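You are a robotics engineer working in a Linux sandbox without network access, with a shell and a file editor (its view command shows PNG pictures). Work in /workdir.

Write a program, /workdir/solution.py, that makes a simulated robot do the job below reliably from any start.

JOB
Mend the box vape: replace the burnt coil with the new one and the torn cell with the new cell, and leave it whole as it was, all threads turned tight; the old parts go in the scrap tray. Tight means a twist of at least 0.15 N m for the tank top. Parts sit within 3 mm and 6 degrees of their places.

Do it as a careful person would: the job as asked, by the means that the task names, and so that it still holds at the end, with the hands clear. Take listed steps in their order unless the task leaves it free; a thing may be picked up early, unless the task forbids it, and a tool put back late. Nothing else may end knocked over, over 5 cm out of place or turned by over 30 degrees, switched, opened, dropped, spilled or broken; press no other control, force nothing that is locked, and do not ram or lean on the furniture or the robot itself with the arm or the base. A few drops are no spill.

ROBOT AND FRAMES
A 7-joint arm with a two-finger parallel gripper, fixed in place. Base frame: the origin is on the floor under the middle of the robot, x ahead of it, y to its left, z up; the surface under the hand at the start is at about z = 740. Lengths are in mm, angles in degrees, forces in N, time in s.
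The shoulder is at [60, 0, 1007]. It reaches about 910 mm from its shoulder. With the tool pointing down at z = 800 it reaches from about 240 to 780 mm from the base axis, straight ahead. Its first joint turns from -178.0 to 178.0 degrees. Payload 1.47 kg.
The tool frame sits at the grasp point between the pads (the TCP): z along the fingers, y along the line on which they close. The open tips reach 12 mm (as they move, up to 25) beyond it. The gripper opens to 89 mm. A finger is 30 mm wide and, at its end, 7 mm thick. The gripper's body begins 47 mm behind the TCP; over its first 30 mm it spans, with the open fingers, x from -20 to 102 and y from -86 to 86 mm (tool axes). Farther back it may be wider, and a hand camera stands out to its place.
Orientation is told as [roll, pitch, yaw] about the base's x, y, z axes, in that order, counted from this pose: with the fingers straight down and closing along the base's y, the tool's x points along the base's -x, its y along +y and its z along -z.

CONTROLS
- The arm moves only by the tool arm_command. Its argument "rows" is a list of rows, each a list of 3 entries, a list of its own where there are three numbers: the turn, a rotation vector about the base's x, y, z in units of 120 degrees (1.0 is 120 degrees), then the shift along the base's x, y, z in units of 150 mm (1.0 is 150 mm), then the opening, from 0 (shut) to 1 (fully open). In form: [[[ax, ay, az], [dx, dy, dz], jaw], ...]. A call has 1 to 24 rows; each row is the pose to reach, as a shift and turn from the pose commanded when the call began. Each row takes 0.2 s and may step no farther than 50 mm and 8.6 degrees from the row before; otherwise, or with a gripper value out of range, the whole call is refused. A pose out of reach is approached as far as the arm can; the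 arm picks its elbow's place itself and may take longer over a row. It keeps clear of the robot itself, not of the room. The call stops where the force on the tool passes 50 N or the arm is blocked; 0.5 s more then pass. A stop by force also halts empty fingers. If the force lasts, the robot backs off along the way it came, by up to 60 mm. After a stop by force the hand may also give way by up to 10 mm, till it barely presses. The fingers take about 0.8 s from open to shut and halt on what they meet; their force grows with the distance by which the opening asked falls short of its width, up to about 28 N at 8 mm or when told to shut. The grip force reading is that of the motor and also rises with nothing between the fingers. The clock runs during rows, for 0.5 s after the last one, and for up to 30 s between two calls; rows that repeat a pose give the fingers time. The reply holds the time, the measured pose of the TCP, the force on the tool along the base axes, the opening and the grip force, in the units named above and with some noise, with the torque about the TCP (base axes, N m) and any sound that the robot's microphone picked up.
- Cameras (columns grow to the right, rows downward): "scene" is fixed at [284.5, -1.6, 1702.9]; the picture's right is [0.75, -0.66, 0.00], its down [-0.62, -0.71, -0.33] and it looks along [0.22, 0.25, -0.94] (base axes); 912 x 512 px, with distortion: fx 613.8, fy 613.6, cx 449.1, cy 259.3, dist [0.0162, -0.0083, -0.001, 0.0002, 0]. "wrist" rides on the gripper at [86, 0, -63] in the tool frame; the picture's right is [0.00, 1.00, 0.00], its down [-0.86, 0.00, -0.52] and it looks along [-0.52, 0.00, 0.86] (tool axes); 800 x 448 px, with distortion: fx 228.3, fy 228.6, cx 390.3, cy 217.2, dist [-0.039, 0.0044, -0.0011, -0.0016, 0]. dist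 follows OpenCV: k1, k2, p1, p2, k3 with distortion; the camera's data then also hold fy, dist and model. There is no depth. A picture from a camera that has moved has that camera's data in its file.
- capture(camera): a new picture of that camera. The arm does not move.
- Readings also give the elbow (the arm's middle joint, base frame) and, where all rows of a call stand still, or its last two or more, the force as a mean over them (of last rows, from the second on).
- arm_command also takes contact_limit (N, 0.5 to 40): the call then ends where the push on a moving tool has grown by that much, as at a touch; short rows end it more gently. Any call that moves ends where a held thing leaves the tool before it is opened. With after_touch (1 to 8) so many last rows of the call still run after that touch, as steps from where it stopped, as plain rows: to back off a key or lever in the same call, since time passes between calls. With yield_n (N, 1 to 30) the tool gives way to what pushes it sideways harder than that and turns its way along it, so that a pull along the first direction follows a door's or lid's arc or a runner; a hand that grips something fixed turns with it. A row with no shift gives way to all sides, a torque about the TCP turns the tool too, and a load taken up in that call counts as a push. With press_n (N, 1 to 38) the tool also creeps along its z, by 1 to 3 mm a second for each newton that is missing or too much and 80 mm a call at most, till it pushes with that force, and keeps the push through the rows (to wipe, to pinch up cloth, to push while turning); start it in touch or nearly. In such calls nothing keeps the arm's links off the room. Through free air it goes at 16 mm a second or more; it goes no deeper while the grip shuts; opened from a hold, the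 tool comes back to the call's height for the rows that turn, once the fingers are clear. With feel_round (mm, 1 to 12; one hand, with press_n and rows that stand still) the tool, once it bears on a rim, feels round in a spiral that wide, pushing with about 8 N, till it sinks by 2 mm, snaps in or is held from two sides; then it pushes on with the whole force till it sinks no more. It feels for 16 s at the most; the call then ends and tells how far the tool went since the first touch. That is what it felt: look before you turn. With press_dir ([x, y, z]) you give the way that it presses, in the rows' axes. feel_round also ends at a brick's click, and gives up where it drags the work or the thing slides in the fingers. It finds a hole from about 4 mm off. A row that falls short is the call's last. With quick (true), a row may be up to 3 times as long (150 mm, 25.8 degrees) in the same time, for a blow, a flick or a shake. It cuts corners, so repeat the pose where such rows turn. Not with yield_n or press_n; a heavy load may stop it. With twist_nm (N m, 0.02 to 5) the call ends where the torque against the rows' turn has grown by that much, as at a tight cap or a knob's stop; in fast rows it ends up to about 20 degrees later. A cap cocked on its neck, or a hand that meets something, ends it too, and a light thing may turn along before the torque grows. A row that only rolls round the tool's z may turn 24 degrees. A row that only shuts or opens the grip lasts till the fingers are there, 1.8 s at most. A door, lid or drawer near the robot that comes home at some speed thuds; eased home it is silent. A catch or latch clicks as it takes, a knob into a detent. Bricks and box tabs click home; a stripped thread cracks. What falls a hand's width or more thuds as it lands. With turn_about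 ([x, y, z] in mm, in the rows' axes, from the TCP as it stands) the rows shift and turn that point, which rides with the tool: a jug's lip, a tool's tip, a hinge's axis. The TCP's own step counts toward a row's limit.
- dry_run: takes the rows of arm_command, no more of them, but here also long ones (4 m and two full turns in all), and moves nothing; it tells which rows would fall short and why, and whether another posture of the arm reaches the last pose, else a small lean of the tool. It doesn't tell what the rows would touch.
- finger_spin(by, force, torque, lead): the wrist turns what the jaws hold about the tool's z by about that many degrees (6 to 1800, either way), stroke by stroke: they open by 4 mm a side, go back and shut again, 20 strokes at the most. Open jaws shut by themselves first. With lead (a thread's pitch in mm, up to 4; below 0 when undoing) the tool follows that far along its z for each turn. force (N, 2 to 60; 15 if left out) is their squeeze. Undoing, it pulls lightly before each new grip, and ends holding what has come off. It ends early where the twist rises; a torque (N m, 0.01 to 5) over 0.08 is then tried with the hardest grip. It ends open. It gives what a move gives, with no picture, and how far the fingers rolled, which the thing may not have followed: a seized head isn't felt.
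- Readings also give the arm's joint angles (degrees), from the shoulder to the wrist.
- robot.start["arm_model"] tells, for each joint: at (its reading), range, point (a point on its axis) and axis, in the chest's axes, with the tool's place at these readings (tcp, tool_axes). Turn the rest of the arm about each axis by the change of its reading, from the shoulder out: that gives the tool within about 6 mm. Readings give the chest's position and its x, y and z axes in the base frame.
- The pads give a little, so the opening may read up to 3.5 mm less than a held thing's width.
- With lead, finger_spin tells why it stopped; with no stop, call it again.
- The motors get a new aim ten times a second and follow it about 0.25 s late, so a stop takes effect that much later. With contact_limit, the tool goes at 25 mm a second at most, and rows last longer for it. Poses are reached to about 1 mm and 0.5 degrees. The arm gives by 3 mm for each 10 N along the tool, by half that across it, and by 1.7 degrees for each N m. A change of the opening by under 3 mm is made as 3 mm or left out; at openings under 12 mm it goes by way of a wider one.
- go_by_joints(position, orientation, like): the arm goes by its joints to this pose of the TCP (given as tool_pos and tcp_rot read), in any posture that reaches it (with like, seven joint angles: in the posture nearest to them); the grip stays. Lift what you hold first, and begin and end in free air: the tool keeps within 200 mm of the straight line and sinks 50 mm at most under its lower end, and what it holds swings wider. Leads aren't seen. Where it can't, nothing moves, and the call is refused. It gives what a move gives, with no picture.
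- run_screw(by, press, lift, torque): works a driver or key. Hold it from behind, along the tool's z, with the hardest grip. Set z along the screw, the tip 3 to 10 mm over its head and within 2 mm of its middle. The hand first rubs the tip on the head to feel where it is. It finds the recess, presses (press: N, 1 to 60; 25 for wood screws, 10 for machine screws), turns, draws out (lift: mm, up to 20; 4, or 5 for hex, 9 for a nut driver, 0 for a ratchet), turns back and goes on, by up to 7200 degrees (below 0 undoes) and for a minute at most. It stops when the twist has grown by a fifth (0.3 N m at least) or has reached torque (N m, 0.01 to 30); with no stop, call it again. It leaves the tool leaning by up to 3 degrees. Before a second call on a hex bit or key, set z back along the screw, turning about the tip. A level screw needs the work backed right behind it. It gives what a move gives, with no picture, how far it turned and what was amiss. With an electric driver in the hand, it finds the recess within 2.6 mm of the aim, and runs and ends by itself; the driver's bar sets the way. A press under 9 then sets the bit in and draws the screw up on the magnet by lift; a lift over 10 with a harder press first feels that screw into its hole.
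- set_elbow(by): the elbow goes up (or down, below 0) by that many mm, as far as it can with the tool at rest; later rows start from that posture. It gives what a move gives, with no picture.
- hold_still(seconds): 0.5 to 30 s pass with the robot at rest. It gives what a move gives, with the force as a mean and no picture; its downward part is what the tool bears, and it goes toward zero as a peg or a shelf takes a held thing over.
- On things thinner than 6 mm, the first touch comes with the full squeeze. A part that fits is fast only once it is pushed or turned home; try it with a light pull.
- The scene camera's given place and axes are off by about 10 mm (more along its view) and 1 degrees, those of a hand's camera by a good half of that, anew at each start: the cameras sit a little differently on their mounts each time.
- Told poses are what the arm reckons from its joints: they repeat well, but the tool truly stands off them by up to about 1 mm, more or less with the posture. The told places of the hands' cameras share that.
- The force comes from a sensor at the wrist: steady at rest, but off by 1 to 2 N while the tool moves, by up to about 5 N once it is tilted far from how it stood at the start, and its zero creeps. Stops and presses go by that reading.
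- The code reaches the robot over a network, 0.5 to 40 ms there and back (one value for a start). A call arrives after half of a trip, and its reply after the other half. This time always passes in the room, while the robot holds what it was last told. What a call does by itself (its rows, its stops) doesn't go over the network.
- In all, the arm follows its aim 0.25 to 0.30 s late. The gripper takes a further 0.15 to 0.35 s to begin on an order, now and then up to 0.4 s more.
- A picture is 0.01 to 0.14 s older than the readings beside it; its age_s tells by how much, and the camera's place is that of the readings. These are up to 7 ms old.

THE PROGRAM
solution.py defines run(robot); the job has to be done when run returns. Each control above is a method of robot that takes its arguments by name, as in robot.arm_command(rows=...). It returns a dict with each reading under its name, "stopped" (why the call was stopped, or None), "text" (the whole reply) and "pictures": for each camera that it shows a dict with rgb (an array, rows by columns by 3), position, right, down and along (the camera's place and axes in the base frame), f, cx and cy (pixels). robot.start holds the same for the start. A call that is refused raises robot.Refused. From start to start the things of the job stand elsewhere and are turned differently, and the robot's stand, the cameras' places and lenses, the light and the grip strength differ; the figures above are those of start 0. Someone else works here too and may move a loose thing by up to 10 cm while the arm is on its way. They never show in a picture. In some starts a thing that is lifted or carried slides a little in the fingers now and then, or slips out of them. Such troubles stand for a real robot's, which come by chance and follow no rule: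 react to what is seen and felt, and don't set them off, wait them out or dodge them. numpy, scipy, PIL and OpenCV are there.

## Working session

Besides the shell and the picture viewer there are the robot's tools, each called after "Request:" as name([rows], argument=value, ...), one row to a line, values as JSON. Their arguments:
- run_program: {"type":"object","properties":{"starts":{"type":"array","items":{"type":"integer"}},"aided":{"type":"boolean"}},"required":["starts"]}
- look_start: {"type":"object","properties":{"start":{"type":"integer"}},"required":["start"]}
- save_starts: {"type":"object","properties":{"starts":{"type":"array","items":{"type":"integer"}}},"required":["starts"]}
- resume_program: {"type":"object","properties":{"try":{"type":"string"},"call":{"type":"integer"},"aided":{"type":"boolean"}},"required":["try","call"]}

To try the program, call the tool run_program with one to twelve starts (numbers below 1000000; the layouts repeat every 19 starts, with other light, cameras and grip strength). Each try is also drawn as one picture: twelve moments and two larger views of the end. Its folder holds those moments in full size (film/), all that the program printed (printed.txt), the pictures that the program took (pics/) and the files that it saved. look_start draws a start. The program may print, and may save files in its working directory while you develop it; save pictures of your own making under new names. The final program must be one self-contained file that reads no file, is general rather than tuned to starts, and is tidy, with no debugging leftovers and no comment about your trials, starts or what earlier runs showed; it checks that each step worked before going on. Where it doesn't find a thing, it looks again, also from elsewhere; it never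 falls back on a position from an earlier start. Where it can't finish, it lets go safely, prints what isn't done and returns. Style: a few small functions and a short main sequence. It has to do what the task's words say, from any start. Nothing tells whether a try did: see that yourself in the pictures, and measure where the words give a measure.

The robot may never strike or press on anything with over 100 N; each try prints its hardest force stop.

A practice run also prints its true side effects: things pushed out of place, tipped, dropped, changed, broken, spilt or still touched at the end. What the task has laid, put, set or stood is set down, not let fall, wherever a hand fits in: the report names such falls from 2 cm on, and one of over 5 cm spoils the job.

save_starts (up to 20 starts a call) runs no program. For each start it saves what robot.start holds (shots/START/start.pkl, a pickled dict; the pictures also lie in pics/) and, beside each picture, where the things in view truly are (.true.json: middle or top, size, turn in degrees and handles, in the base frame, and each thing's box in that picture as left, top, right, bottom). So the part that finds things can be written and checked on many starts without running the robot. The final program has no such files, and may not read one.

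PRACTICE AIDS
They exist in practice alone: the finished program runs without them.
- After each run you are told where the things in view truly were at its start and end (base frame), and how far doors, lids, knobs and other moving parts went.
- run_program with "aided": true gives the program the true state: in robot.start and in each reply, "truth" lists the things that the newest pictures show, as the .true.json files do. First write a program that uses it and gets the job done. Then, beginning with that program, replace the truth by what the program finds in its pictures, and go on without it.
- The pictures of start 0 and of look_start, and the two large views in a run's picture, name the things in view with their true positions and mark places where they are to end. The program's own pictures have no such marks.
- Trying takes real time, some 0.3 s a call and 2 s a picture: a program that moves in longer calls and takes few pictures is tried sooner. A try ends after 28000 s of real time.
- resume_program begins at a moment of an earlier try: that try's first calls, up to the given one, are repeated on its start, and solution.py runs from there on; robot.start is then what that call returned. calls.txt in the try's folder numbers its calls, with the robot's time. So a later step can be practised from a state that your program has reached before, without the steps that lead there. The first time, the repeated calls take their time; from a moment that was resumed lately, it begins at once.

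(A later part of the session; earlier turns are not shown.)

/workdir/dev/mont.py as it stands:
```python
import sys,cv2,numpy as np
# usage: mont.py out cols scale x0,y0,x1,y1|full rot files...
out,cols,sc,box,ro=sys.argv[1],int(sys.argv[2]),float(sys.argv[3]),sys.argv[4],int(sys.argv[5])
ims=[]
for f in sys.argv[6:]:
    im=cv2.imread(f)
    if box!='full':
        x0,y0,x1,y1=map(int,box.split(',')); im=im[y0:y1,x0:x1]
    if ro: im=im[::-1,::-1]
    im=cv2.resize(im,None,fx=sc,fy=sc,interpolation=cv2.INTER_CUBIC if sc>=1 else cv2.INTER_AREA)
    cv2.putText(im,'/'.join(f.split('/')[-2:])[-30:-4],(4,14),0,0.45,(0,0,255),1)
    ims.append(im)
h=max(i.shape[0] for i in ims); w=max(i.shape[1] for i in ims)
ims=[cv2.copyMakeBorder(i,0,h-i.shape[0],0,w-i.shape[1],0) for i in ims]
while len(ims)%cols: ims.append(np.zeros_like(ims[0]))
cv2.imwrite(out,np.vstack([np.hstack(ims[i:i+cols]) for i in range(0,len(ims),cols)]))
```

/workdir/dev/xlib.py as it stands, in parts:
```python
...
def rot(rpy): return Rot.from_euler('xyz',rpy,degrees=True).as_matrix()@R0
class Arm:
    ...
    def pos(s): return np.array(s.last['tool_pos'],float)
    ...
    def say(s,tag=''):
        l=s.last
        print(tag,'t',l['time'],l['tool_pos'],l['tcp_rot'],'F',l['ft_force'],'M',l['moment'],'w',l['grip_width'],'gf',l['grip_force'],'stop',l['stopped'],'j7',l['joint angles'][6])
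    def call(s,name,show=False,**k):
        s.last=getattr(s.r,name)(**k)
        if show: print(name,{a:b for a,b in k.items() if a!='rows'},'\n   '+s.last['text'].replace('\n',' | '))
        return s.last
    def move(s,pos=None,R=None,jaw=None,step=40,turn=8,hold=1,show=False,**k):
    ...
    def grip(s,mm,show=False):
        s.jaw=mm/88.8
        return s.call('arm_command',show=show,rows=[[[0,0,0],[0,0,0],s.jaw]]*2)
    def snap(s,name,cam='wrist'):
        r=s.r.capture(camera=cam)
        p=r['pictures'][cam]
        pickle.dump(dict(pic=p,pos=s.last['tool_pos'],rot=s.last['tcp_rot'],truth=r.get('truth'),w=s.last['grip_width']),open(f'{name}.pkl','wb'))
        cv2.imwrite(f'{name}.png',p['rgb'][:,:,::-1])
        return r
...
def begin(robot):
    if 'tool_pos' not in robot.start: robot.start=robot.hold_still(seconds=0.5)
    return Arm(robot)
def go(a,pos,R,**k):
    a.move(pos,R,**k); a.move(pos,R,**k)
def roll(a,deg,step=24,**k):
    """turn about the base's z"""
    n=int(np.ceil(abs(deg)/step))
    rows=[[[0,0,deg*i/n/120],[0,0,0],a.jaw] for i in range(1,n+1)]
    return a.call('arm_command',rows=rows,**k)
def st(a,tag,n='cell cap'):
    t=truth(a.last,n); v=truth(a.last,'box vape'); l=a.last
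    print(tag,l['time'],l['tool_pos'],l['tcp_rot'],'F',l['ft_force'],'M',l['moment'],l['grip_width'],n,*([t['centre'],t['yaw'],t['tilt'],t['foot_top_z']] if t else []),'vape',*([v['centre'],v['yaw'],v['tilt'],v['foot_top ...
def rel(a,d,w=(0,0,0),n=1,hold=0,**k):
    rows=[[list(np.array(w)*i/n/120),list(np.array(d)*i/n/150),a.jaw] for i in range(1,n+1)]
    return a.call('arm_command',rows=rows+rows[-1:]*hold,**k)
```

```bash
cd /workdir; cat runs/019_start0/printed.txt | cut -c1-230
```

```text
begin 394.7 [570.2, 157.8, 869.9] [0.2, 0.0, 89.9] F [-0.6, -0.1, -0.1] M [0.02, -0.09, -0.01] 27.5 cell cap [570.0, 157.0, 851.0] -90.0 0 [840.0, 861.0] vape [570.0, 175.0, 790.0] -90.0 0 [748.0, 833.0]  []
STOP stopped in row 8: the force on the tool changed by as much as was asked; the commanded pose now lies on the row's line, as far along as the tool got
touch 396.9 [570.3, 157.3, 864.2] [0.2, 0.0, 89.9] F [-0.5, 0.1, 0.6] M [0.02, -0.07, 0.0] 27.5 cell cap [570.0, 157.0, 845.0] -90.0 0 [835.0, 856.0] vape [570.0, 175.0, 790.0] -90.0 0 [748.0, 833.0] stopped in row 8: the force on
open 398.3 [570.4, 157.3, 864.1] [0.2, 0.0, 89.9] F [-0.5, -0.3, 0.2] M [0.04, -0.08, -0.01] 39.7 cell cap [569.0, 157.0, 832.0] -85.0 0 [821.0, 842.0] vape [570.0, 175.0, 790.0] -90.0 0 [748.0, 833.0]  []
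STOP stopped in row 7: the force on the tool changed by as much as was asked; the commanded pose now lies on the row's line, as far along as the tool got
touch 404.8 [569.5, 156.1, 866.8] [-0.2, 0.0, 90.0] F [-0.5, -0.4, 0.9] M [0.06, -0.05, 0.0] 0.0 cell cap [570.0, 157.0, 832.0] -85.0 0 [821.0, 842.0] vape [570.0, 175.0, 790.0] -90.0 0 [748.0, 833.0] stopped in row 7: the force o
press 405.5 [569.8, 156.1, 866.8] [-0.2, 0.0, 90.0] F [-0.1, -0.3, 2.1] M [0.07, 0.0, 0.0] 0.0 cell cap [570.0, 157.0, 832.0] -85.0 0 [821.0, 842.0] vape [570.0, 175.0, 790.0] -90.0 0 [748.0, 833.0]  []
press 406.3 [569.9, 156.2, 866.7] [-0.3, 0.0, 90.0] F [-0.9, -0.6, 4.2] M [0.06, -0.03, 0.0] 0.0 cell cap [570.0, 157.0, 832.0] -85.0 0 [821.0, 842.0] vape [570.0, 175.0, 790.0] -90.0 0 [748.0, 833.0]  []
press 407.0 [570.2, 156.1, 866.6] [-0.3, 0.0, 90.0] F [-1.0, -0.7, 6.1] M [0.03, 0.05, -0.01] 0.0 cell cap [570.0, 157.0, 832.0] -85.0 0 [821.0, 842.0] vape [570.0, 175.0, 791.0] -90.0 0 [748.0, 833.0]  []
press 407.8 [570.2, 156.3, 866.5] [-0.4, 0.1, 90.0] F [-1.5, -1.6, 7.4] M [0.02, 0.01, -0.01] 0.0 cell cap [570.0, 157.0, 832.0] -85.0 0 [821.0, 842.0] vape [570.0, 175.0, 791.0] -90.0 0 [748.0, 833.0]  []
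press 408.5 [570.4, 156.2, 866.5] [-0.4, 0.0, 90.0] F [-1.7, -1.1, 8.8] M [0.06, 0.02, 0.0] 0.0 cell cap [571.0, 157.0, 832.0] -85.0 1 [821.0, 842.0] vape [570.0, 175.0, 791.0] -90.0 0 [748.0, 833.0]  []
press 409.3 [570.2, 156.3, 866.4] [-0.5, 0.0, 90.0] F [-1.9, -1.2, 10.6] M [0.02, 0.02, -0.01] 0.0 cell cap [570.0, 157.0, 832.0] -85.0 0 [821.0, 842.0] vape [570.0, 175.0, 791.0] -90.0 0 [748.0, 833.0]  []
press 410.1 [570.4, 156.4, 866.4] [-0.6, 0.0, 90.0] F [-2.1, -1.5, 11.8] M [0.03, 0.02, 0.0] 0.0 cell cap [571.0, 158.0, 832.0] -85.0 1 [821.0, 842.0] vape [570.0, 175.0, 791.0] -90.0 0 [748.0, 833.0]  []
press 410.8 [570.3, 156.3, 866.3] [-0.7, -0.1, 90.1] F [-2.6, -1.0, 13.0] M [0.07, -0.01, -0.01] 0.0 cell cap [571.0, 157.0, 832.0] -85.0 1 [821.0, 842.0] vape [570.0, 175.0, 791.0] -90.0 0 [748.0, 833.0]  []
press 411.6 [570.6, 156.2, 866.3] [-0.7, -0.1, 90.1] F [-2.5, -0.8, 14.4] M [0.01, 0.04, -0.01] 0.0 cell cap [571.0, 157.0, 832.0] -85.0 1 [821.0, 842.0] vape [570.0, 175.0, 791.0] -90.0 0 [748.0, 833.0]  []
press 412.3 [570.5, 156.2, 866.3] [-0.7, -0.1, 90.1] F [-2.5, -1.2, 14.6] M [0.07, 0.04, -0.01] 0.0 cell cap [571.0, 157.0, 832.0] -85.0 1 [821.0, 842.0] vape [570.0, 175.0, 791.0] -90.0 0 [748.0, 833.0]  []
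press 413.1 [570.7, 156.2, 866.2] [-0.9, -0.1, 90.0] F [-2.9, -1.0, 17.4] M [0.0, 0.04, -0.01] 0.0 cell cap [571.0, 157.0, 832.0] -85.0 1 [821.0, 842.0] vape [570.0, 175.0, 791.0] -90.0 0 [748.0, 833.0]  []
press 413.8 [570.5, 156.2, 866.2] [-0.9, -0.1, 90.1] F [-3.1, -1.0, 17.1] M [-0.01, 0.01, -0.01] 0.0 cell cap [571.0, 157.0, 832.0] -85.0 1 [821.0, 842.0] vape [570.0, 175.0, 791.0] -90.0 0 [748.0, 833.0]  []
press 414.6 [570.4, 156.2, 866.1] [-0.9, -0.1, 90.0] F [-3.1, -1.0, 18.3] M [-0.03, 0.04, -0.02] 0.0 cell cap [571.0, 157.0, 832.0] -85.0 1 [821.0, 842.0] vape [570.0, 175.0, 790.0] -90.0 0 [748.0, 833.0]  []
press 415.3 [570.7, 156.1, 866.1] [-1.0, -0.1, 90.0] F [-3.1, -1.0, 19.7] M [-0.05, 0.05, -0.01] 0.0 cell cap [571.0, 157.0, 831.0] -85.0 1 [821.0, 842.0] vape [570.0, 175.0, 790.0] -90.0 0 [748.0, 833.0]  []
press 416.1 [570.8, 156.0, 865.9] [-1.1, -0.2, 90.1] F [-2.6, -0.5, 20.8] M [0.01, 0.04, -0.01] 0.0 cell cap [571.0, 157.0, 831.0] -85.0 2 [820.0, 842.0] vape [570.0, 175.0, 790.0] -90.0 0 [748.0, 833.0]  []
press 416.8 [570.7, 156.1, 865.1] [-1.1, -0.2, 90.1] F [-3.9, -1.0, 22.1] M [0.03, 0.04, 0.01] 0.0 cell cap [571.0, 157.0, 831.0] -85.0 1 [820.0, 841.0] vape [570.0, 175.0, 791.0] -90.0 0 [748.0, 833.0]  ['heard: snap']
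time: 416.8
tool_pos: [570.7, 156.1, 865.1]
tcp_rot: [-1.1, -0.2, 90.1]
ft_force: [-3.9, -1.0, 22.1]
moment: [0.03, 0.04, 0.01]
grip_width: 0.0
grip_force: 22.3
joint angles: [1.4, 18.8, 16.9, 111.6, -7.3, 49.6, 112.0]
elbow: [202.0, 19.0, 1268.1]
joints allow a turn about the tool's z of: [70.0, -320.0]
chest position: [-0.3, -0.2, 1006.9]
chest axes: [[1.0, 0.0, 0.0005], [0.0, 1.0, 0.0001], [-0.0005, -0.0001, 1.0]]
heard: snap
up 418.4 [566.1, 155.9, 870.5] [0.8, 0.4, 90.1] F [-0.1, -0.1, 0.2] M [0.02, -0.01, -0.02] 0.0 cell cap [570.0, 157.0, 831.0] -85.0 0 [820.0, 841.0] vape [570.0, 175.0, 790.0] -90.0 0 [748.0, 833.0]  []
```

```bash
cd /workdir/dev; tail -3 ../runs/019_start0/calls.txt; cat > e17.py <<'EOF'
def run(robot):
    a=begin(robot); a.jaw=0
    Y=rot([0,0,90]); Z=rot([0,0,-90])
    st(a,'begin')
    a.move([570,157,920],Y,jaw=27/88.8); a.move([487,297,920],Y); a.move([487,297,800],Y); a.snap('d0'); go(a,[487,297,777],Y); a.grip(0); st(a,'grip','new coil')
    a.move([487,297,900],Y); a.snap('d1'); a.move([570,193,900],Y)
    for dx,dy in ((0,0),(1,0),(2,0),(3,0),(4,0),(0,2),(0,3),(0,0)):
        go(a,[570+dx,193+dy,874],Y); a.move([570+dx,193+dy,855],Y,step=1,contact_limit=2.5,hold=0); st(a,f'insert {dx} {dy}','new coil'); 
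        if (dx,dy)==(0,0): a.snap('d2')
        last=a.pos
        a.move([570+dx,193+dy,874],Y,step=4)
    go(a,[570,193,874],Y); a.move([570,193,855],Y,step=1,contact_limit=2.5,hold=0); st(a,f'insert','new coil')
    for k in range(8):
        rel(a,[0,0,-1]); st(a,'press','new coil')
    a.move([570,193,862],Y); a.grip(27); st(a,'open','new coil'); a.move([570,193,920],Y,jaw=45/88.8); a.snap('d3')
    a.move([450,121,920],Y); a.move([450,121,800],Y); go(a,[450,121,777.8],Y); a.grip(0); st(a,'grip','tank glass')
    a.move([450,121,920],Y);  a.snap('d4'); a.move([570,193,920],Y)
    for dx,dy in ((0,0),(1,0),(2,0),(3,0),(0,1),(0,2),(0,3),(0,0)):
        go(a,[570+dx,193+dy,876],Y); a.move([570+dx,193+dy,861],Y,step=1,contact_limit=2.5,hold=0); st(a,f'insert {dx} {dy}','tank glass'); 
        a.move([570+dx,193+dy,876],Y,step=4)
    go(a,[570,193,876],Y); a.move([570,193,861],Y,step=1,contact_limit=2.5,hold=0); st(a,f'insert','tank glass'); a.snap('d5')
    a.grip(45); st(a,'open','tank glass'); a.move([570,193,950],Y); a.snap('d6')
    a.move([450,189,950],Y); a.move([450,189,830],Y); go(a,[450,189,795.7],Y); a.grip(0); st(a,'grip','tank top')
    a.move([450,189,950],Y); a.snap('d7'); a.move([570,193,950],Y); a.move([570,193,915],Y); a.snap('d8'); st(a,'above','tank top')
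EOF
cat xlib.py e17.py > ../solution.py
```

```text
225 416.8 s arm_command
226 416.9 s capture
227 418.4 s arm_command
```

Request:
resume_program(try="runs/019_start0", call=227, aided=true)

```text
start 0: the program ran to its end; ended at 564 s after 116 calls; force stops 0; side effects: vp top is still touched; picture: runs/020_start0/film.png
truly, at the start (base frame, mm): new coil middle [487.0, 297.0, 752.0], turned 45.0 degrees; tank glass middle [570.0, 193.0, 845.0], turned -90.0 degrees; new cell middle [602.0, 354.0, 772.0], turned 128.0 degrees; tank top middle [570.0, 193.0, 853.0], turned -90.0 degrees; drip tip middle [570.0, 193.0, 878.0], turned -90.0 degrees; cell cap middle [570.0, 157.0, 831.0], turned -90.0 degrees; scrap top [560.0, -15.0, 744.0], turned -90.0 degrees; box vape middle [570.0, 175.0, 790.0], turned -90.0 degrees; spares holder middle [540.0, 345.0, 753.0], turned -90.0 degrees
truly, at the end (base frame, mm): new coil middle [570.0, 194.0, 837.0], turned 45.0 degrees; tank glass middle [570.0, 193.0, 845.0], turned -87.0 degrees; tank top middle [569.0, 194.0, 879.0], turned 115.0 degrees; drip tip middle [569.0, 194.0, 904.0], turned 115.0 degrees; cell cap middle [570.0, 158.0, 831.0], turned -85.0 degrees; burnt coil middle [545.0, -15.0, 756.0], turned -85.0 degrees; torn cell middle [580.0, -16.0, 776.0], turned -100.0 degrees; scrap top [560.0, -15.0, 744.0], turned -90.0 degrees; box vape middle [570.0, 176.0, 790.0], turned -90.0 degrees; spares holder middle [540.0, 345.0, 753.0], turned -90.0 degrees; vape leaflet middle [805.0, 236.0, 873.0], turned -92.0 degrees; scrap tray middle [560.0, -15.0, 750.0], turned -90.0 degrees; thumb nut middle [550.0, -190.0, 747.0], turned -90.0 degrees; thumb nut middle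 [610.0, -190.0, 747.0], turned -90.0 degrees; thumb nut middle [490.0, -190.0, 747.0], turned -90.0 degrees; thumb nut middle [670.0, -190.0, 747.0], turned -90.0 degrees
got
insert 0 1 528.5 [570.2, 193.7, 868.1] [0.3, 0.0, 90.0] F [-0.6, -0.2, 0.6] M [0.01, -0.1, 0.0] 30.5 tank glass [570.0, 194.0, 845.0] -87.0 0 [830.0, 860.0] vape [570.0, 175.0, 790.0] -90.0 0 [748.0, 833.0] stopped in row 12: the force on the tool []
STOP stopped in row 10: the force on the tool changed by as much as was asked; the commanded pose now lies on the row's line, as far along as the tool got
insert 0 2 534.1 [570.2, 194.1, 868.1] [0.3, 0.0, 90.1] F [-0.1, -1.0, 0.6] M [0.02, -0.09, 0.01] 30.5 tank glass [570.0, 194.0, 845.0] -87.0 0 [830.0, 860.0] vape [570.0, 176.0, 790.0] -90.0 0 [748.0, 833.0] stopped in row 10: the force on the tool []
STOP stopped in row 9: the force on the tool changed by as much as was asked; the commanded pose now lies on the row's line, as far along as the tool got
insert 0 3 539.6 [570.9, 196.6, 871.1] [0.0, -0.4, 90.0] F [-0.1, -0.2, 0.5] M [0.0, -0.02, 0.0] 30.5 tank glass [571.0, 197.0, 848.0] -87.0 0 [833.0, 863.0] vape [570.0, 176.0, 790.0] -90.0 0 [748.0, 833.0] stopped in row 9: the force on the tool  []
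STOP stopped in row 11: the force on the tool changed by as much as was asked; the commanded pose now lies on the row's line, as far along as the tool got
insert 0 0 545.4 [570.1, 193.2, 868.1] [-0.4, -0.1, 90.0] F [-0.6, -0.3, 0.5] M [0.04, -0.11, -0.01] 30.5 tank glass [570.0, 193.0, 845.0] -87.0 0 [830.0, 860.0] vape [570.0, 176.0, 790.0] -90.0 0 [748.0, 833.0] stopped in row 11: the force on the tool []
STOP stopped in row 11: the force on the tool changed by as much as was asked; the commanded pose now lies on the row's line, as far along as the tool got
insert 551.1 [570.1, 193.3, 867.9] [-0.1, 0.0, 89.8] F [-0.2, 0.0, 0.6] M [0.01, -0.05, 0.0] 30.5 tank glass [570.0, 194.0, 845.0] -87.0 0 [830.0, 860.0] vape [570.0, 176.0, 790.0] -90.0 0 [748.0, 833.0] stopped in row 11: the force on the tool []
open 552.5 [570.1, 193.2, 867.9] [-0.1, 0.0, 89.8] F [-0.3, -0.3, 0.4] M [0.04, -0.06, 0.01] 45.1 tank glass [570.0, 194.0, 845.0] -87.0 0 [830.0, 860.0] vape [570.0, 176.0, 790.0] -90.0 0 [748.0, 833.0]  []
grip 560.1 [450.7, 188.8, 796.0] [0.0, 0.0, 90.2] F [0.0, 0.0, 0.1] M [-0.01, -0.07, 0.0] 30.5 tank top [450.0, 189.0, 760.0] 115.0 0 [740.0, 780.0] vape [570.0, 176.0, 790.0] -90.0 0 [748.0, 833.0]  []
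above 564.2 [569.6, 193.3, 914.7] [0.0, 0.0, 90.2] F [-0.6, -0.1, -0.4] M [0.01, -0.1, 0.01] 30.5 tank top [569.0, 194.0, 879.0] 115.0 0 [859.0, 899.0] vape [570.0, 176.0, 790.0] -90.0 0 [748.0, 833.0]  []
```

```bash
cd /workdir; grep -v ^STOP runs/020_start0/printed.txt | cut -c1-250;  python dev/mont.py /tmp/m.png 3 2 250,60,550,330 1 runs/020_start0/d?.png
```

```text
begin 418.4 [566.0, 156.0, 870.6] [0.8, 0.4, 90.1] F [-0.1, -0.1, 0.2] M [0.02, -0.01, -0.02] 0.0 cell cap [570.0, 157.0, 831.0] -85.0 0 [820.0, 841.0] vape [570.0, 175.0, 790.0] -90.0 0 [748.0, 833.0]  []
grip 426.4 [487.4, 296.9, 777.6] [0.0, -0.1, 90.1] F [-0.6, -0.3, 0.3] M [0.04, -0.1, -0.01] 12.7 new coil [487.0, 297.0, 752.0] 45.0 0 [740.0, 764.0] vape [570.0, 175.0, 790.0] -90.0 0 [748.0, 833.0]  []
insert 0 0 435.1 [570.2, 193.3, 862.6] [0.0, 0.0, 90.2] F [-0.2, 0.1, 1.1] M [-0.03, -0.02, -0.01] 12.7 new coil [570.0, 194.0, 837.0] 45.0 0 [825.0, 849.0] vape [570.0, 175.0, 790.0] -90.0 0 [748.0, 833.0] stopped in row 15: the force on the tool []
insert 1 0 441.9 [570.5, 193.1, 862.6] [0.0, -0.1, 90.2] F [-0.7, -0.6, 0.7] M [0.09, -0.04, 0.0] 12.7 new coil [570.0, 193.0, 837.0] 45.0 0 [825.0, 849.0] vape [570.0, 175.0, 791.0] -89.0 0 [748.0, 833.0] stopped in row 15: the force on the tool []
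insert 2 0 448.3 [571.4, 193.1, 862.9] [-0.2, 0.3, 90.2] F [-1.5, -0.3, 0.9] M [0.07, -0.13, 0.01] 12.7 new coil [571.0, 193.0, 837.0] 45.0 0 [825.0, 849.0] vape [571.0, 175.0, 791.0] -90.0 0 [748.0, 833.0] stopped in row 13: the force on the tool []
insert 3 0 453.4 [572.8, 193.3, 870.5] [-0.2, -0.1, 90.2] F [-0.8, 0.0, 1.1] M [-0.05, -0.06, 0.0] 12.7 new coil [573.0, 194.0, 845.0] 45.0 0 [833.0, 857.0] vape [570.0, 175.0, 791.0] -90.0 0 [748.0, 833.0] stopped in row 7: the force on the tool  []
insert 4 0 458.1 [574.6, 193.0, 870.6] [0.2, -0.1, 89.9] F [-0.7, 0.1, 0.9] M [0.0, -0.09, 0.01] 12.7 new coil [574.0, 193.0, 845.0] 45.0 0 [833.0, 857.0] vape [570.0, 175.0, 790.0] -90.0 0 [748.0, 833.0] stopped in row 7: the force on the tool  []
insert 0 2 462.9 [569.7, 195.2, 870.6] [0.0, 0.1, 90.2] F [-0.2, -0.1, 0.8] M [0.01, -0.02, 0.0] 12.7 new coil [569.0, 195.0, 845.0] 45.0 0 [833.0, 857.0] vape [570.0, 175.0, 790.0] -90.0 0 [748.0, 833.0] stopped in row 7: the force on the tool  []
insert 0 3 467.6 [570.1, 195.4, 870.5] [0.2, -0.1, 90.0] F [-0.4, -0.4, 0.6] M [0.05, -0.05, 0.0] 12.7 new coil [570.0, 195.0, 845.0] 45.0 0 [833.0, 857.0] vape [570.0, 175.0, 790.0] -90.0 0 [748.0, 833.0] stopped in row 7: the force on the tool  []
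insert 0 0 474.1 [570.4, 193.1, 862.5] [0.2, 0.2, 90.0] F [-0.3, -0.1, 0.6] M [0.03, -0.07, 0.01] 12.7 new coil [570.0, 193.0, 837.0] 45.0 0 [825.0, 849.0] vape [570.0, 175.0, 790.0] -90.0 0 [748.0, 833.0] stopped in row 15: the force on the tool []
insert 480.7 [570.0, 193.6, 862.5] [0.2, 0.2, 90.0] F [-0.3, 0.0, 0.7] M [-0.01, -0.08, 0.01] 12.7 new coil [570.0, 194.0, 837.0] 45.0 0 [825.0, 849.0] vape [570.0, 175.0, 790.0] -89.0 0 [748.0, 833.0] stopped in row 14: the force on the tool []
press 481.5 [570.1, 193.7, 862.5] [0.1, 0.2, 90.0] F [-0.5, -0.4, 2.5] M [0.03, -0.05, 0.0] 12.7 new coil [570.0, 194.0, 837.0] 45.0 0 [825.0, 849.0] vape [570.0, 175.0, 790.0] -89.0 0 [748.0, 833.0]  []
press 482.2 [570.2, 193.7, 862.5] [0.1, 0.2, 90.0] F [-1.1, -0.5, 4.4] M [0.01, -0.04, 0.0] 12.7 new coil [570.0, 194.0, 837.0] 45.0 0 [825.0, 849.0] vape [570.0, 175.0, 791.0] -89.0 0 [748.0, 833.0]  []
press 483.0 [570.4, 193.8, 862.5] [0.1, 0.2, 90.0] F [-1.6, -0.6, 5.9] M [-0.04, 0.01, -0.01] 12.7 new coil [570.0, 194.0, 837.0] 45.0 0 [825.0, 849.0] vape [570.0, 175.0, 791.0] -89.0 0 [748.0, 833.0]  []
press 483.7 [570.2, 193.7, 862.5] [0.0, 0.2, 90.0] F [-1.7, 0.1, 7.3] M [-0.05, -0.02, -0.01] 12.7 new coil [570.0, 194.0, 837.0] 45.0 0 [825.0, 849.0] vape [570.0, 175.0, 790.0] -89.0 0 [748.0, 833.0]  []
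press 484.5 [570.8, 193.9, 862.6] [0.0, 0.2, 90.0] F [-2.7, -1.2, 8.9] M [-0.03, 0.05, 0.0] 12.7 new coil [570.0, 194.0, 837.0] 45.0 0 [825.0, 849.0] vape [570.0, 175.0, 791.0] -89.0 0 [748.0, 833.0]  []
press 485.2 [571.0, 193.9, 862.6] [-0.1, 0.2, 90.0] F [-2.9, -0.6, 10.1] M [-0.02, 0.04, 0.0] 12.7 new coil [571.0, 194.0, 837.0] 45.0 0 [825.0, 849.0] vape [570.0, 176.0, 791.0] -90.0 0 [748.0, 833.0]  []
press 486.0 [571.2, 193.9, 862.6] [-0.1, 0.1, 90.0] F [-3.3, -0.9, 11.9] M [-0.02, 0.07, -0.02] 12.7 new coil [571.0, 194.0, 837.0] 45.0 0 [825.0, 849.0] vape [571.0, 176.0, 791.0] -90.0 0 [748.0, 833.0]  []
press 486.8 [571.3, 194.0, 862.6] [-0.2, 0.2, 90.0] F [-3.5, -1.9, 13.4] M [-0.03, 0.05, 0.0] 12.7 new coil [571.0, 194.0, 837.0] 45.0 0 [825.0, 849.0] vape [571.0, 176.0, 791.0] -90.0 0 [748.0, 833.0]  []
open 489.7 [570.6, 193.9, 862.5] [-0.3, 0.1, 90.1] F [0.0, -0.1, 0.0] M [0.01, -0.03, 0.0] 26.7 new coil [570.0, 194.0, 837.0] 45.0 0 [825.0, 849.0] vape [570.0, 176.0, 790.0] -90.0 0 [748.0, 833.0]  []
grip 497.8 [449.9, 120.7, 778.0] [-0.1, 0.0, 89.9] F [-0.2, 0.1, 0.3] M [0.01, -0.07, 0.01] 30.5 tank glass [450.0, 121.0, 755.0] -87.0 0 [740.0, 770.0] vape [570.0, 176.0, 790.0] -90.0 0 [748.0, 833.0]  []
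insert 0 0 506.0 [570.6, 193.3, 868.0] [0.0, -0.1, 89.9] F [-0.5, 0.2, 0.9] M [-0.02, -0.07, 0.01] 30.5 tank glass [571.0, 193.0, 845.0] -87.0 0 [830.0, 860.0] vape [570.0, 176.0, 790.0] -90.0 0 [748.0, 833.0] stopped in row 11: the force on the tool
insert 1 0 511.7 [571.1, 193.8, 868.1] [0.2, 0.1, 90.0] F [-0.1, 0.1, 0.9] M [0.01, -0.05, 0.0] 30.5 tank glass [571.0, 194.0, 845.0] -87.0 0 [830.0, 860.0] vape [570.0, 175.0, 790.0] -90.0 0 [748.0, 833.0] stopped in row 9: the force on the tool  []
insert 2 0 517.2 [571.2, 193.4, 868.1] [0.0, 0.4, 90.0] F [-0.7, 0.4, 0.6] M [0.0, -0.06, 0.0] 30.5 tank glass [571.0, 193.0, 845.0] -87.0 0 [830.0, 860.0] vape [570.0, 175.0, 790.0] -90.0 0 [748.0, 833.0] stopped in row 9: the force on the tool  []
insert 3 0 522.6 [572.0, 193.5, 869.6] [-0.2, 0.0, 90.0] F [-0.8, 0.3, 0.1] M [-0.07, -0.06, 0.0] 30.5 tank glass [572.0, 194.0, 847.0] -87.0 0 [832.0, 862.0] vape [571.0, 175.0, 791.0] -90.0 1 [748.0, 833.0] stopped in row 9: the force on the tool  
insert 0 1 528.5 [570.2, 193.7, 868.1] [0.3, 0.0, 90.0] F [-0.6, -0.2, 0.6] M [0.01, -0.1, 0.0] 30.5 tank glass [570.0, 194.0, 845.0] -87.0 0 [830.0, 860.0] vape [570.0, 175.0, 790.0] -90.0 0 [748.0, 833.0] stopped in row 12: the force on the tool []
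insert 0 2 534.1 [570.2, 194.1, 868.1] [0.3, 0.0, 90.1] F [-0.1, -1.0, 0.6] M [0.02, -0.09, 0.01] 30.5 tank glass [570.0, 194.0, 845.0] -87.0 0 [830.0, 860.0] vape [570.0, 176.0, 790.0] -90.0 0 [748.0, 833.0] stopped in row 10: the force on the tool 
insert 0 3 539.6 [570.9, 196.6, 871.1] [0.0, -0.4, 90.0] F [-0.1, -0.2, 0.5] M [0.0, -0.02, 0.0] 30.5 tank glass [571.0, 197.0, 848.0] -87.0 0 [833.0, 863.0] vape [570.0, 176.0, 790.0] -90.0 0 [748.0, 833.0] stopped in row 9: the force on the tool  [
insert 0 0 545.4 [570.1, 193.2, 868.1] [-0.4, -0.1, 90.0] F [-0.6, -0.3, 0.5] M [0.04, -0.11, -0.01] 30.5 tank glass [570.0, 193.0, 845.0] -87.0 0 [830.0, 860.0] vape [570.0, 176.0, 790.0] -90.0 0 [748.0, 833.0] stopped in row 11: the force on the to
insert 551.1 [570.1, 193.3, 867.9] [-0.1, 0.0, 89.8] F [-0.2, 0.0, 0.6] M [0.01, -0.05, 0.0] 30.5 tank glass [570.0, 194.0, 845.0] -87.0 0 [830.0, 860.0] vape [570.0, 176.0, 790.0] -90.0 0 [748.0, 833.0] stopped in row 11: the force on the tool []
open 552.5 [570.1, 193.2, 867.9] [-0.1, 0.0, 89.8] F [-0.3, -0.3, 0.4] M [0.04, -0.06, 0.01] 45.1 tank glass [570.0, 194.0, 845.0] -87.0 0 [830.0, 860.0] vape [570.0, 176.0, 790.0] -90.0 0 [748.0, 833.0]  []
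grip 560.1 [450.7, 188.8, 796.0] [0.0, 0.0, 90.2] F [0.0, 0.0, 0.1] M [-0.01, -0.07, 0.0] 30.5 tank top [450.0, 189.0, 760.0] 115.0 0 [740.0, 780.0] vape [570.0, 176.0, 790.0] -90.0 0 [748.0, 833.0]  []
above 564.2 [569.6, 193.3, 914.7] [0.0, 0.0, 90.2] F [-0.6, -0.1, -0.4] M [0.01, -0.1, 0.01] 30.5 tank top [569.0, 194.0, 879.0] 115.0 0 [859.0, 899.0] vape [570.0, 176.0, 790.0] -90.0 0 [748.0, 833.0]  []
```

View /tmp/m.png

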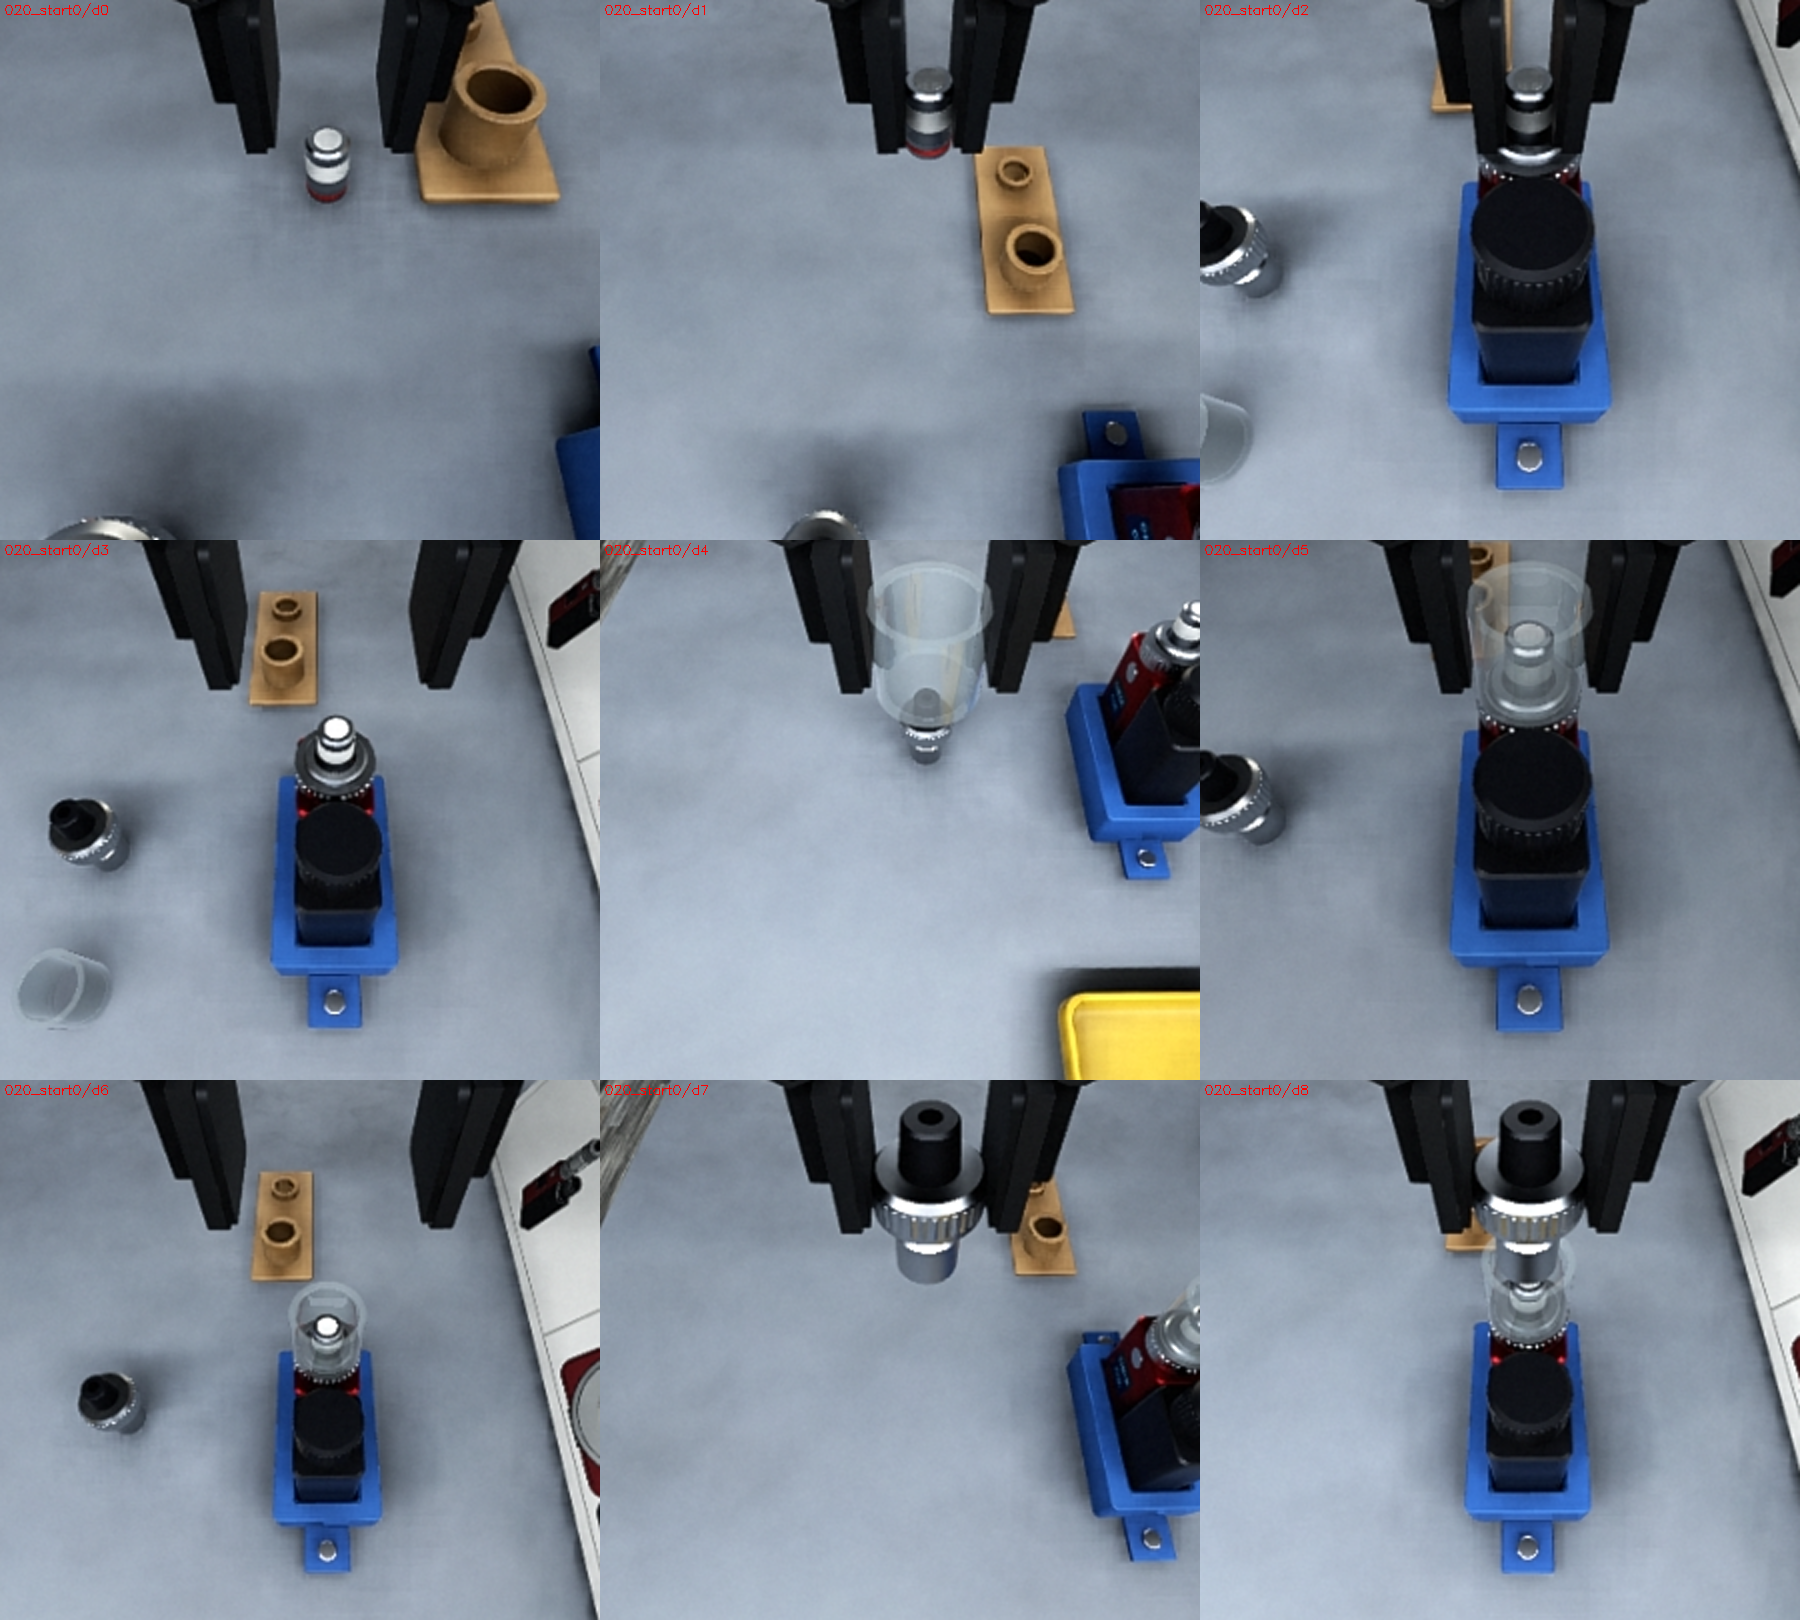

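```bash
cd /workdir/dev; tail -3 ../runs/020_start0/calls.txt; cat > e18.py <<'EOF'
def run(robot):
    a=begin(robot); a.jaw=0
    T='tank top'
    roll(a,270); Y=rot([0,0,0]); st(a,'begin',T); a.say()
    for dx,dy in ((0,0),(1,0),(2,0),(3,0),(0,2),(0,-2),(0,0)):
        go(a,[570+dx,193.5+dy,908],Y); a.move([570+dx,193.5+dy,880],Y,step=1.5,contact_limit=3,hold=0); st(a,f'insert {dx} {dy}',T); 
        a.move([570+dx,193.5+dy,908],Y,step=4)
    go(a,[570,193.5,908],Y); a.move([570,193.5,880],Y,step=1.5,contact_limit=3,hold=0); st(a,f'insert',T); a.snap('e0')
    rel(a,[0,0,-1.5],n=2); st(a,'press',T)
    for s in range(7):
        for k in range(3):
            n=5; deg=-100
            rows=[[[0,0,deg*i/n/120],[0,0,-0.25*i/n/150],0] for i in range(1,n+1)]
            a.call('arm_command',rows=rows,twist_nm=0.1); st(a,'turn',T)
            if a.last['stopped']: print(a.last['text']); a.snap('e1'); return
        z=a.pos[2]
        a.grip(42); roll(a,300); go(a,[570,193.5,z],Y); a.grip(0); rel(a,[0,0,-1],n=1); st(a,'regrip',T)
EOF
cat xlib.py e18.py > ../solution.py
```

```text
341 563.3 s arm_command
342 564.2 s arm_command
343 564.2 s capture
```

Request:
resume_program(try="runs/020_start0", call=342, aided=true)

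```text
start 0: the program ran to its end; ended at 664 s after 64 calls; force stops 0; side effects: vp top is still touched; picture: runs/021_start0/film.png
truly, at the start (base frame, mm): new coil middle [487.0, 297.0, 752.0], turned 45.0 degrees; tank glass middle [570.0, 193.0, 845.0], turned -90.0 degrees; new cell middle [602.0, 354.0, 772.0], turned 128.0 degrees; tank top middle [570.0, 193.0, 853.0], turned -90.0 degrees; drip tip middle [570.0, 193.0, 878.0], turned -90.0 degrees; cell cap middle [570.0, 157.0, 831.0], turned -90.0 degrees; scrap top [560.0, -15.0, 744.0], turned -90.0 degrees; box vape middle [570.0, 175.0, 790.0], turned -90.0 degrees; spares holder middle [540.0, 345.0, 753.0], turned -90.0 degrees
truly, at the end (base frame, mm): tank glass middle [570.0, 193.0, 845.0], turned -117.0 degrees; tank top middle [570.0, 193.0, 853.0], turned 26.0 degrees; drip tip middle [570.0, 193.0, 878.0], turned 26.0 degrees; cell cap middle [570.0, 157.0, 831.0], turned -84.0 degrees; burnt coil middle [545.0, -15.0, 756.0], turned -85.0 degrees; torn cell middle [580.0, -16.0, 776.0], turned -100.0 degrees; scrap top [560.0, -15.0, 744.0], turned -90.0 degrees; box vape middle [570.0, 175.0, 791.0], turned -89.0 degrees; spares holder middle [540.0, 345.0, 753.0], turned -90.0 degrees; vape leaflet middle [805.0, 236.0, 873.0], turned -92.0 degrees; scrap tray middle [560.0, -15.0, 750.0], turned -90.0 degrees; thumb nut middle [550.0, -190.0, 747.0], turned -90.0 degrees; thumb nut middle [610.0, -190.0, 747.0], turned -90.0 degrees; thumb nut middle [490.0, -190.0, 747.0], turned -90.0 degrees; thumb nut middle [670.0, -190.0, 747.0], turned -90.0 degrees
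3.0, 854.0] -17.0 0 [834.0, 874.0] vape [570.0, 175.0, 790.0] -90.0 0 [748.0, 833.0]  []
turn 636.9 [570.1, 193.7, 890.0] [-0.1, -0.2, 159.5] F [-1.4, 0.1, 3.1] M [0.03, -0.09, 0.03] 30.0 tank top [570.0, 193.0, 854.0] -117.0 0 [834.0, 874.0] vape [570.0, 175.0, 790.0] -90.0 0 [748.0, 833.0]  []
turn 638.5 [570.1, 193.5, 889.8] [0.0, -0.3, 59.7] F [-0.5, 0.1, 2.8] M [0.04, -0.05, -0.01] 30.0 tank top [570.0, 193.0, 854.0] 143.0 0 [834.0, 874.0] vape [570.0, 175.0, 790.0] -91.0 0 [748.0, 833.0]  []
regrip 647.2 [569.9, 193.6, 890.1] [-0.2, 0.1, 0.2] F [-0.8, -0.5, 2.3] M [-0.02, -0.02, 0.01] 30.0 tank top [570.0, 194.0, 854.0] 143.0 0 [834.0, 874.0] vape [570.0, 176.0, 791.0] -90.0 0 [748.0, 833.0]  []
turn 649.1 [570.2, 193.7, 889.8] [-0.1, 0.2, -100.2] F [-0.3, -0.4, 3.1] M [0.02, -0.12, 0.01] 30.0 tank top [570.0, 193.0, 854.0] 43.0 0 [834.0, 874.0] vape [570.0, 175.0, 790.0] -90.0 0 [748.0, 833.0]  []
turn 650.7 [570.6, 193.4, 889.8] [-0.2, 0.2, 159.7] F [-0.8, 0.2, 2.8] M [0.0, -0.04, 0.02] 30.0 tank top [570.0, 193.0, 854.0] -57.0 0 [834.0, 874.0] vape [570.0, 175.0, 790.0] -90.0 0 [748.0, 833.0]  []
turn 652.2 [570.1, 193.3, 889.6] [-0.2, 0.1, 59.7] F [-0.8, 0.3, 2.8] M [-0.02, -0.04, 0.03] 30.0 tank top [570.0, 193.0, 853.0] -157.0 0 [833.0, 873.0] vape [570.0, 175.0, 790.0] -91.0 0 [748.0, 833.0]  []
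regrip 661.1 [570.1, 193.9, 889.3] [-0.3, -0.2, 0.1] F [-0.7, -1.1, 2.7] M [0.08, -0.03, 0.01] 30.5 tank top [570.0, 194.0, 853.0] -157.0 0 [833.0, 873.0] vape [570.0, 176.0, 791.0] -90.0 0 [748.0, 833.0]  []
turn 662.7 [570.2, 193.6, 889.1] [-0.1, -0.1, -100.3] F [0.3, -1.2, 2.9] M [0.04, -0.18, 0.02] 30.5 tank top [570.0, 194.0, 853.0] 103.0 0 [833.0, 873.0] vape [570.0, 176.0, 791.0] -90.0 0 [748.0, 833.0]  []
turn 664.3 [570.2, 193.2, 888.9] [-0.2, 0.0, -176.4] F [-0.2, -0.4, 1.2] M [0.0, -0.07, -0.19] 30.5 tank top [570.0, 193.0, 853.0] 26.0 0 [833.0, 873.0] vape [570.0, 175.0, 791.0] -89.0 0 [748.0, 833.0] stopped in row 5: the torque grew by the []
time: 664.3
tool_pos: [570.2, 193.2, 888.9]
tcp_rot: [-0.2, 0.0, -176.4]
ft_force: [-0.2, -0.4, 1.2]
moment: [0.0, -0.07, -0.19]
grip_width: 30.5
grip_force: 27.8
joint angles: [5.4, 19.5, 17.0, 106.1, -6.6, 55.3, 21.7]
elbow: [203.0, 29.0, 1266.0]
joints allow a turn about the tool's z of: [160.0, -230.0]
chest position: [0.2, -0.1, 1006.9]
chest axes: [[1.0, 0.0, 0.0], [0.0, 1.0, 0.0], [0.0, 0.0, 1.0]]
stopped in row 5: the torque grew by the amount asked; the commanded pose is now the measured one
```

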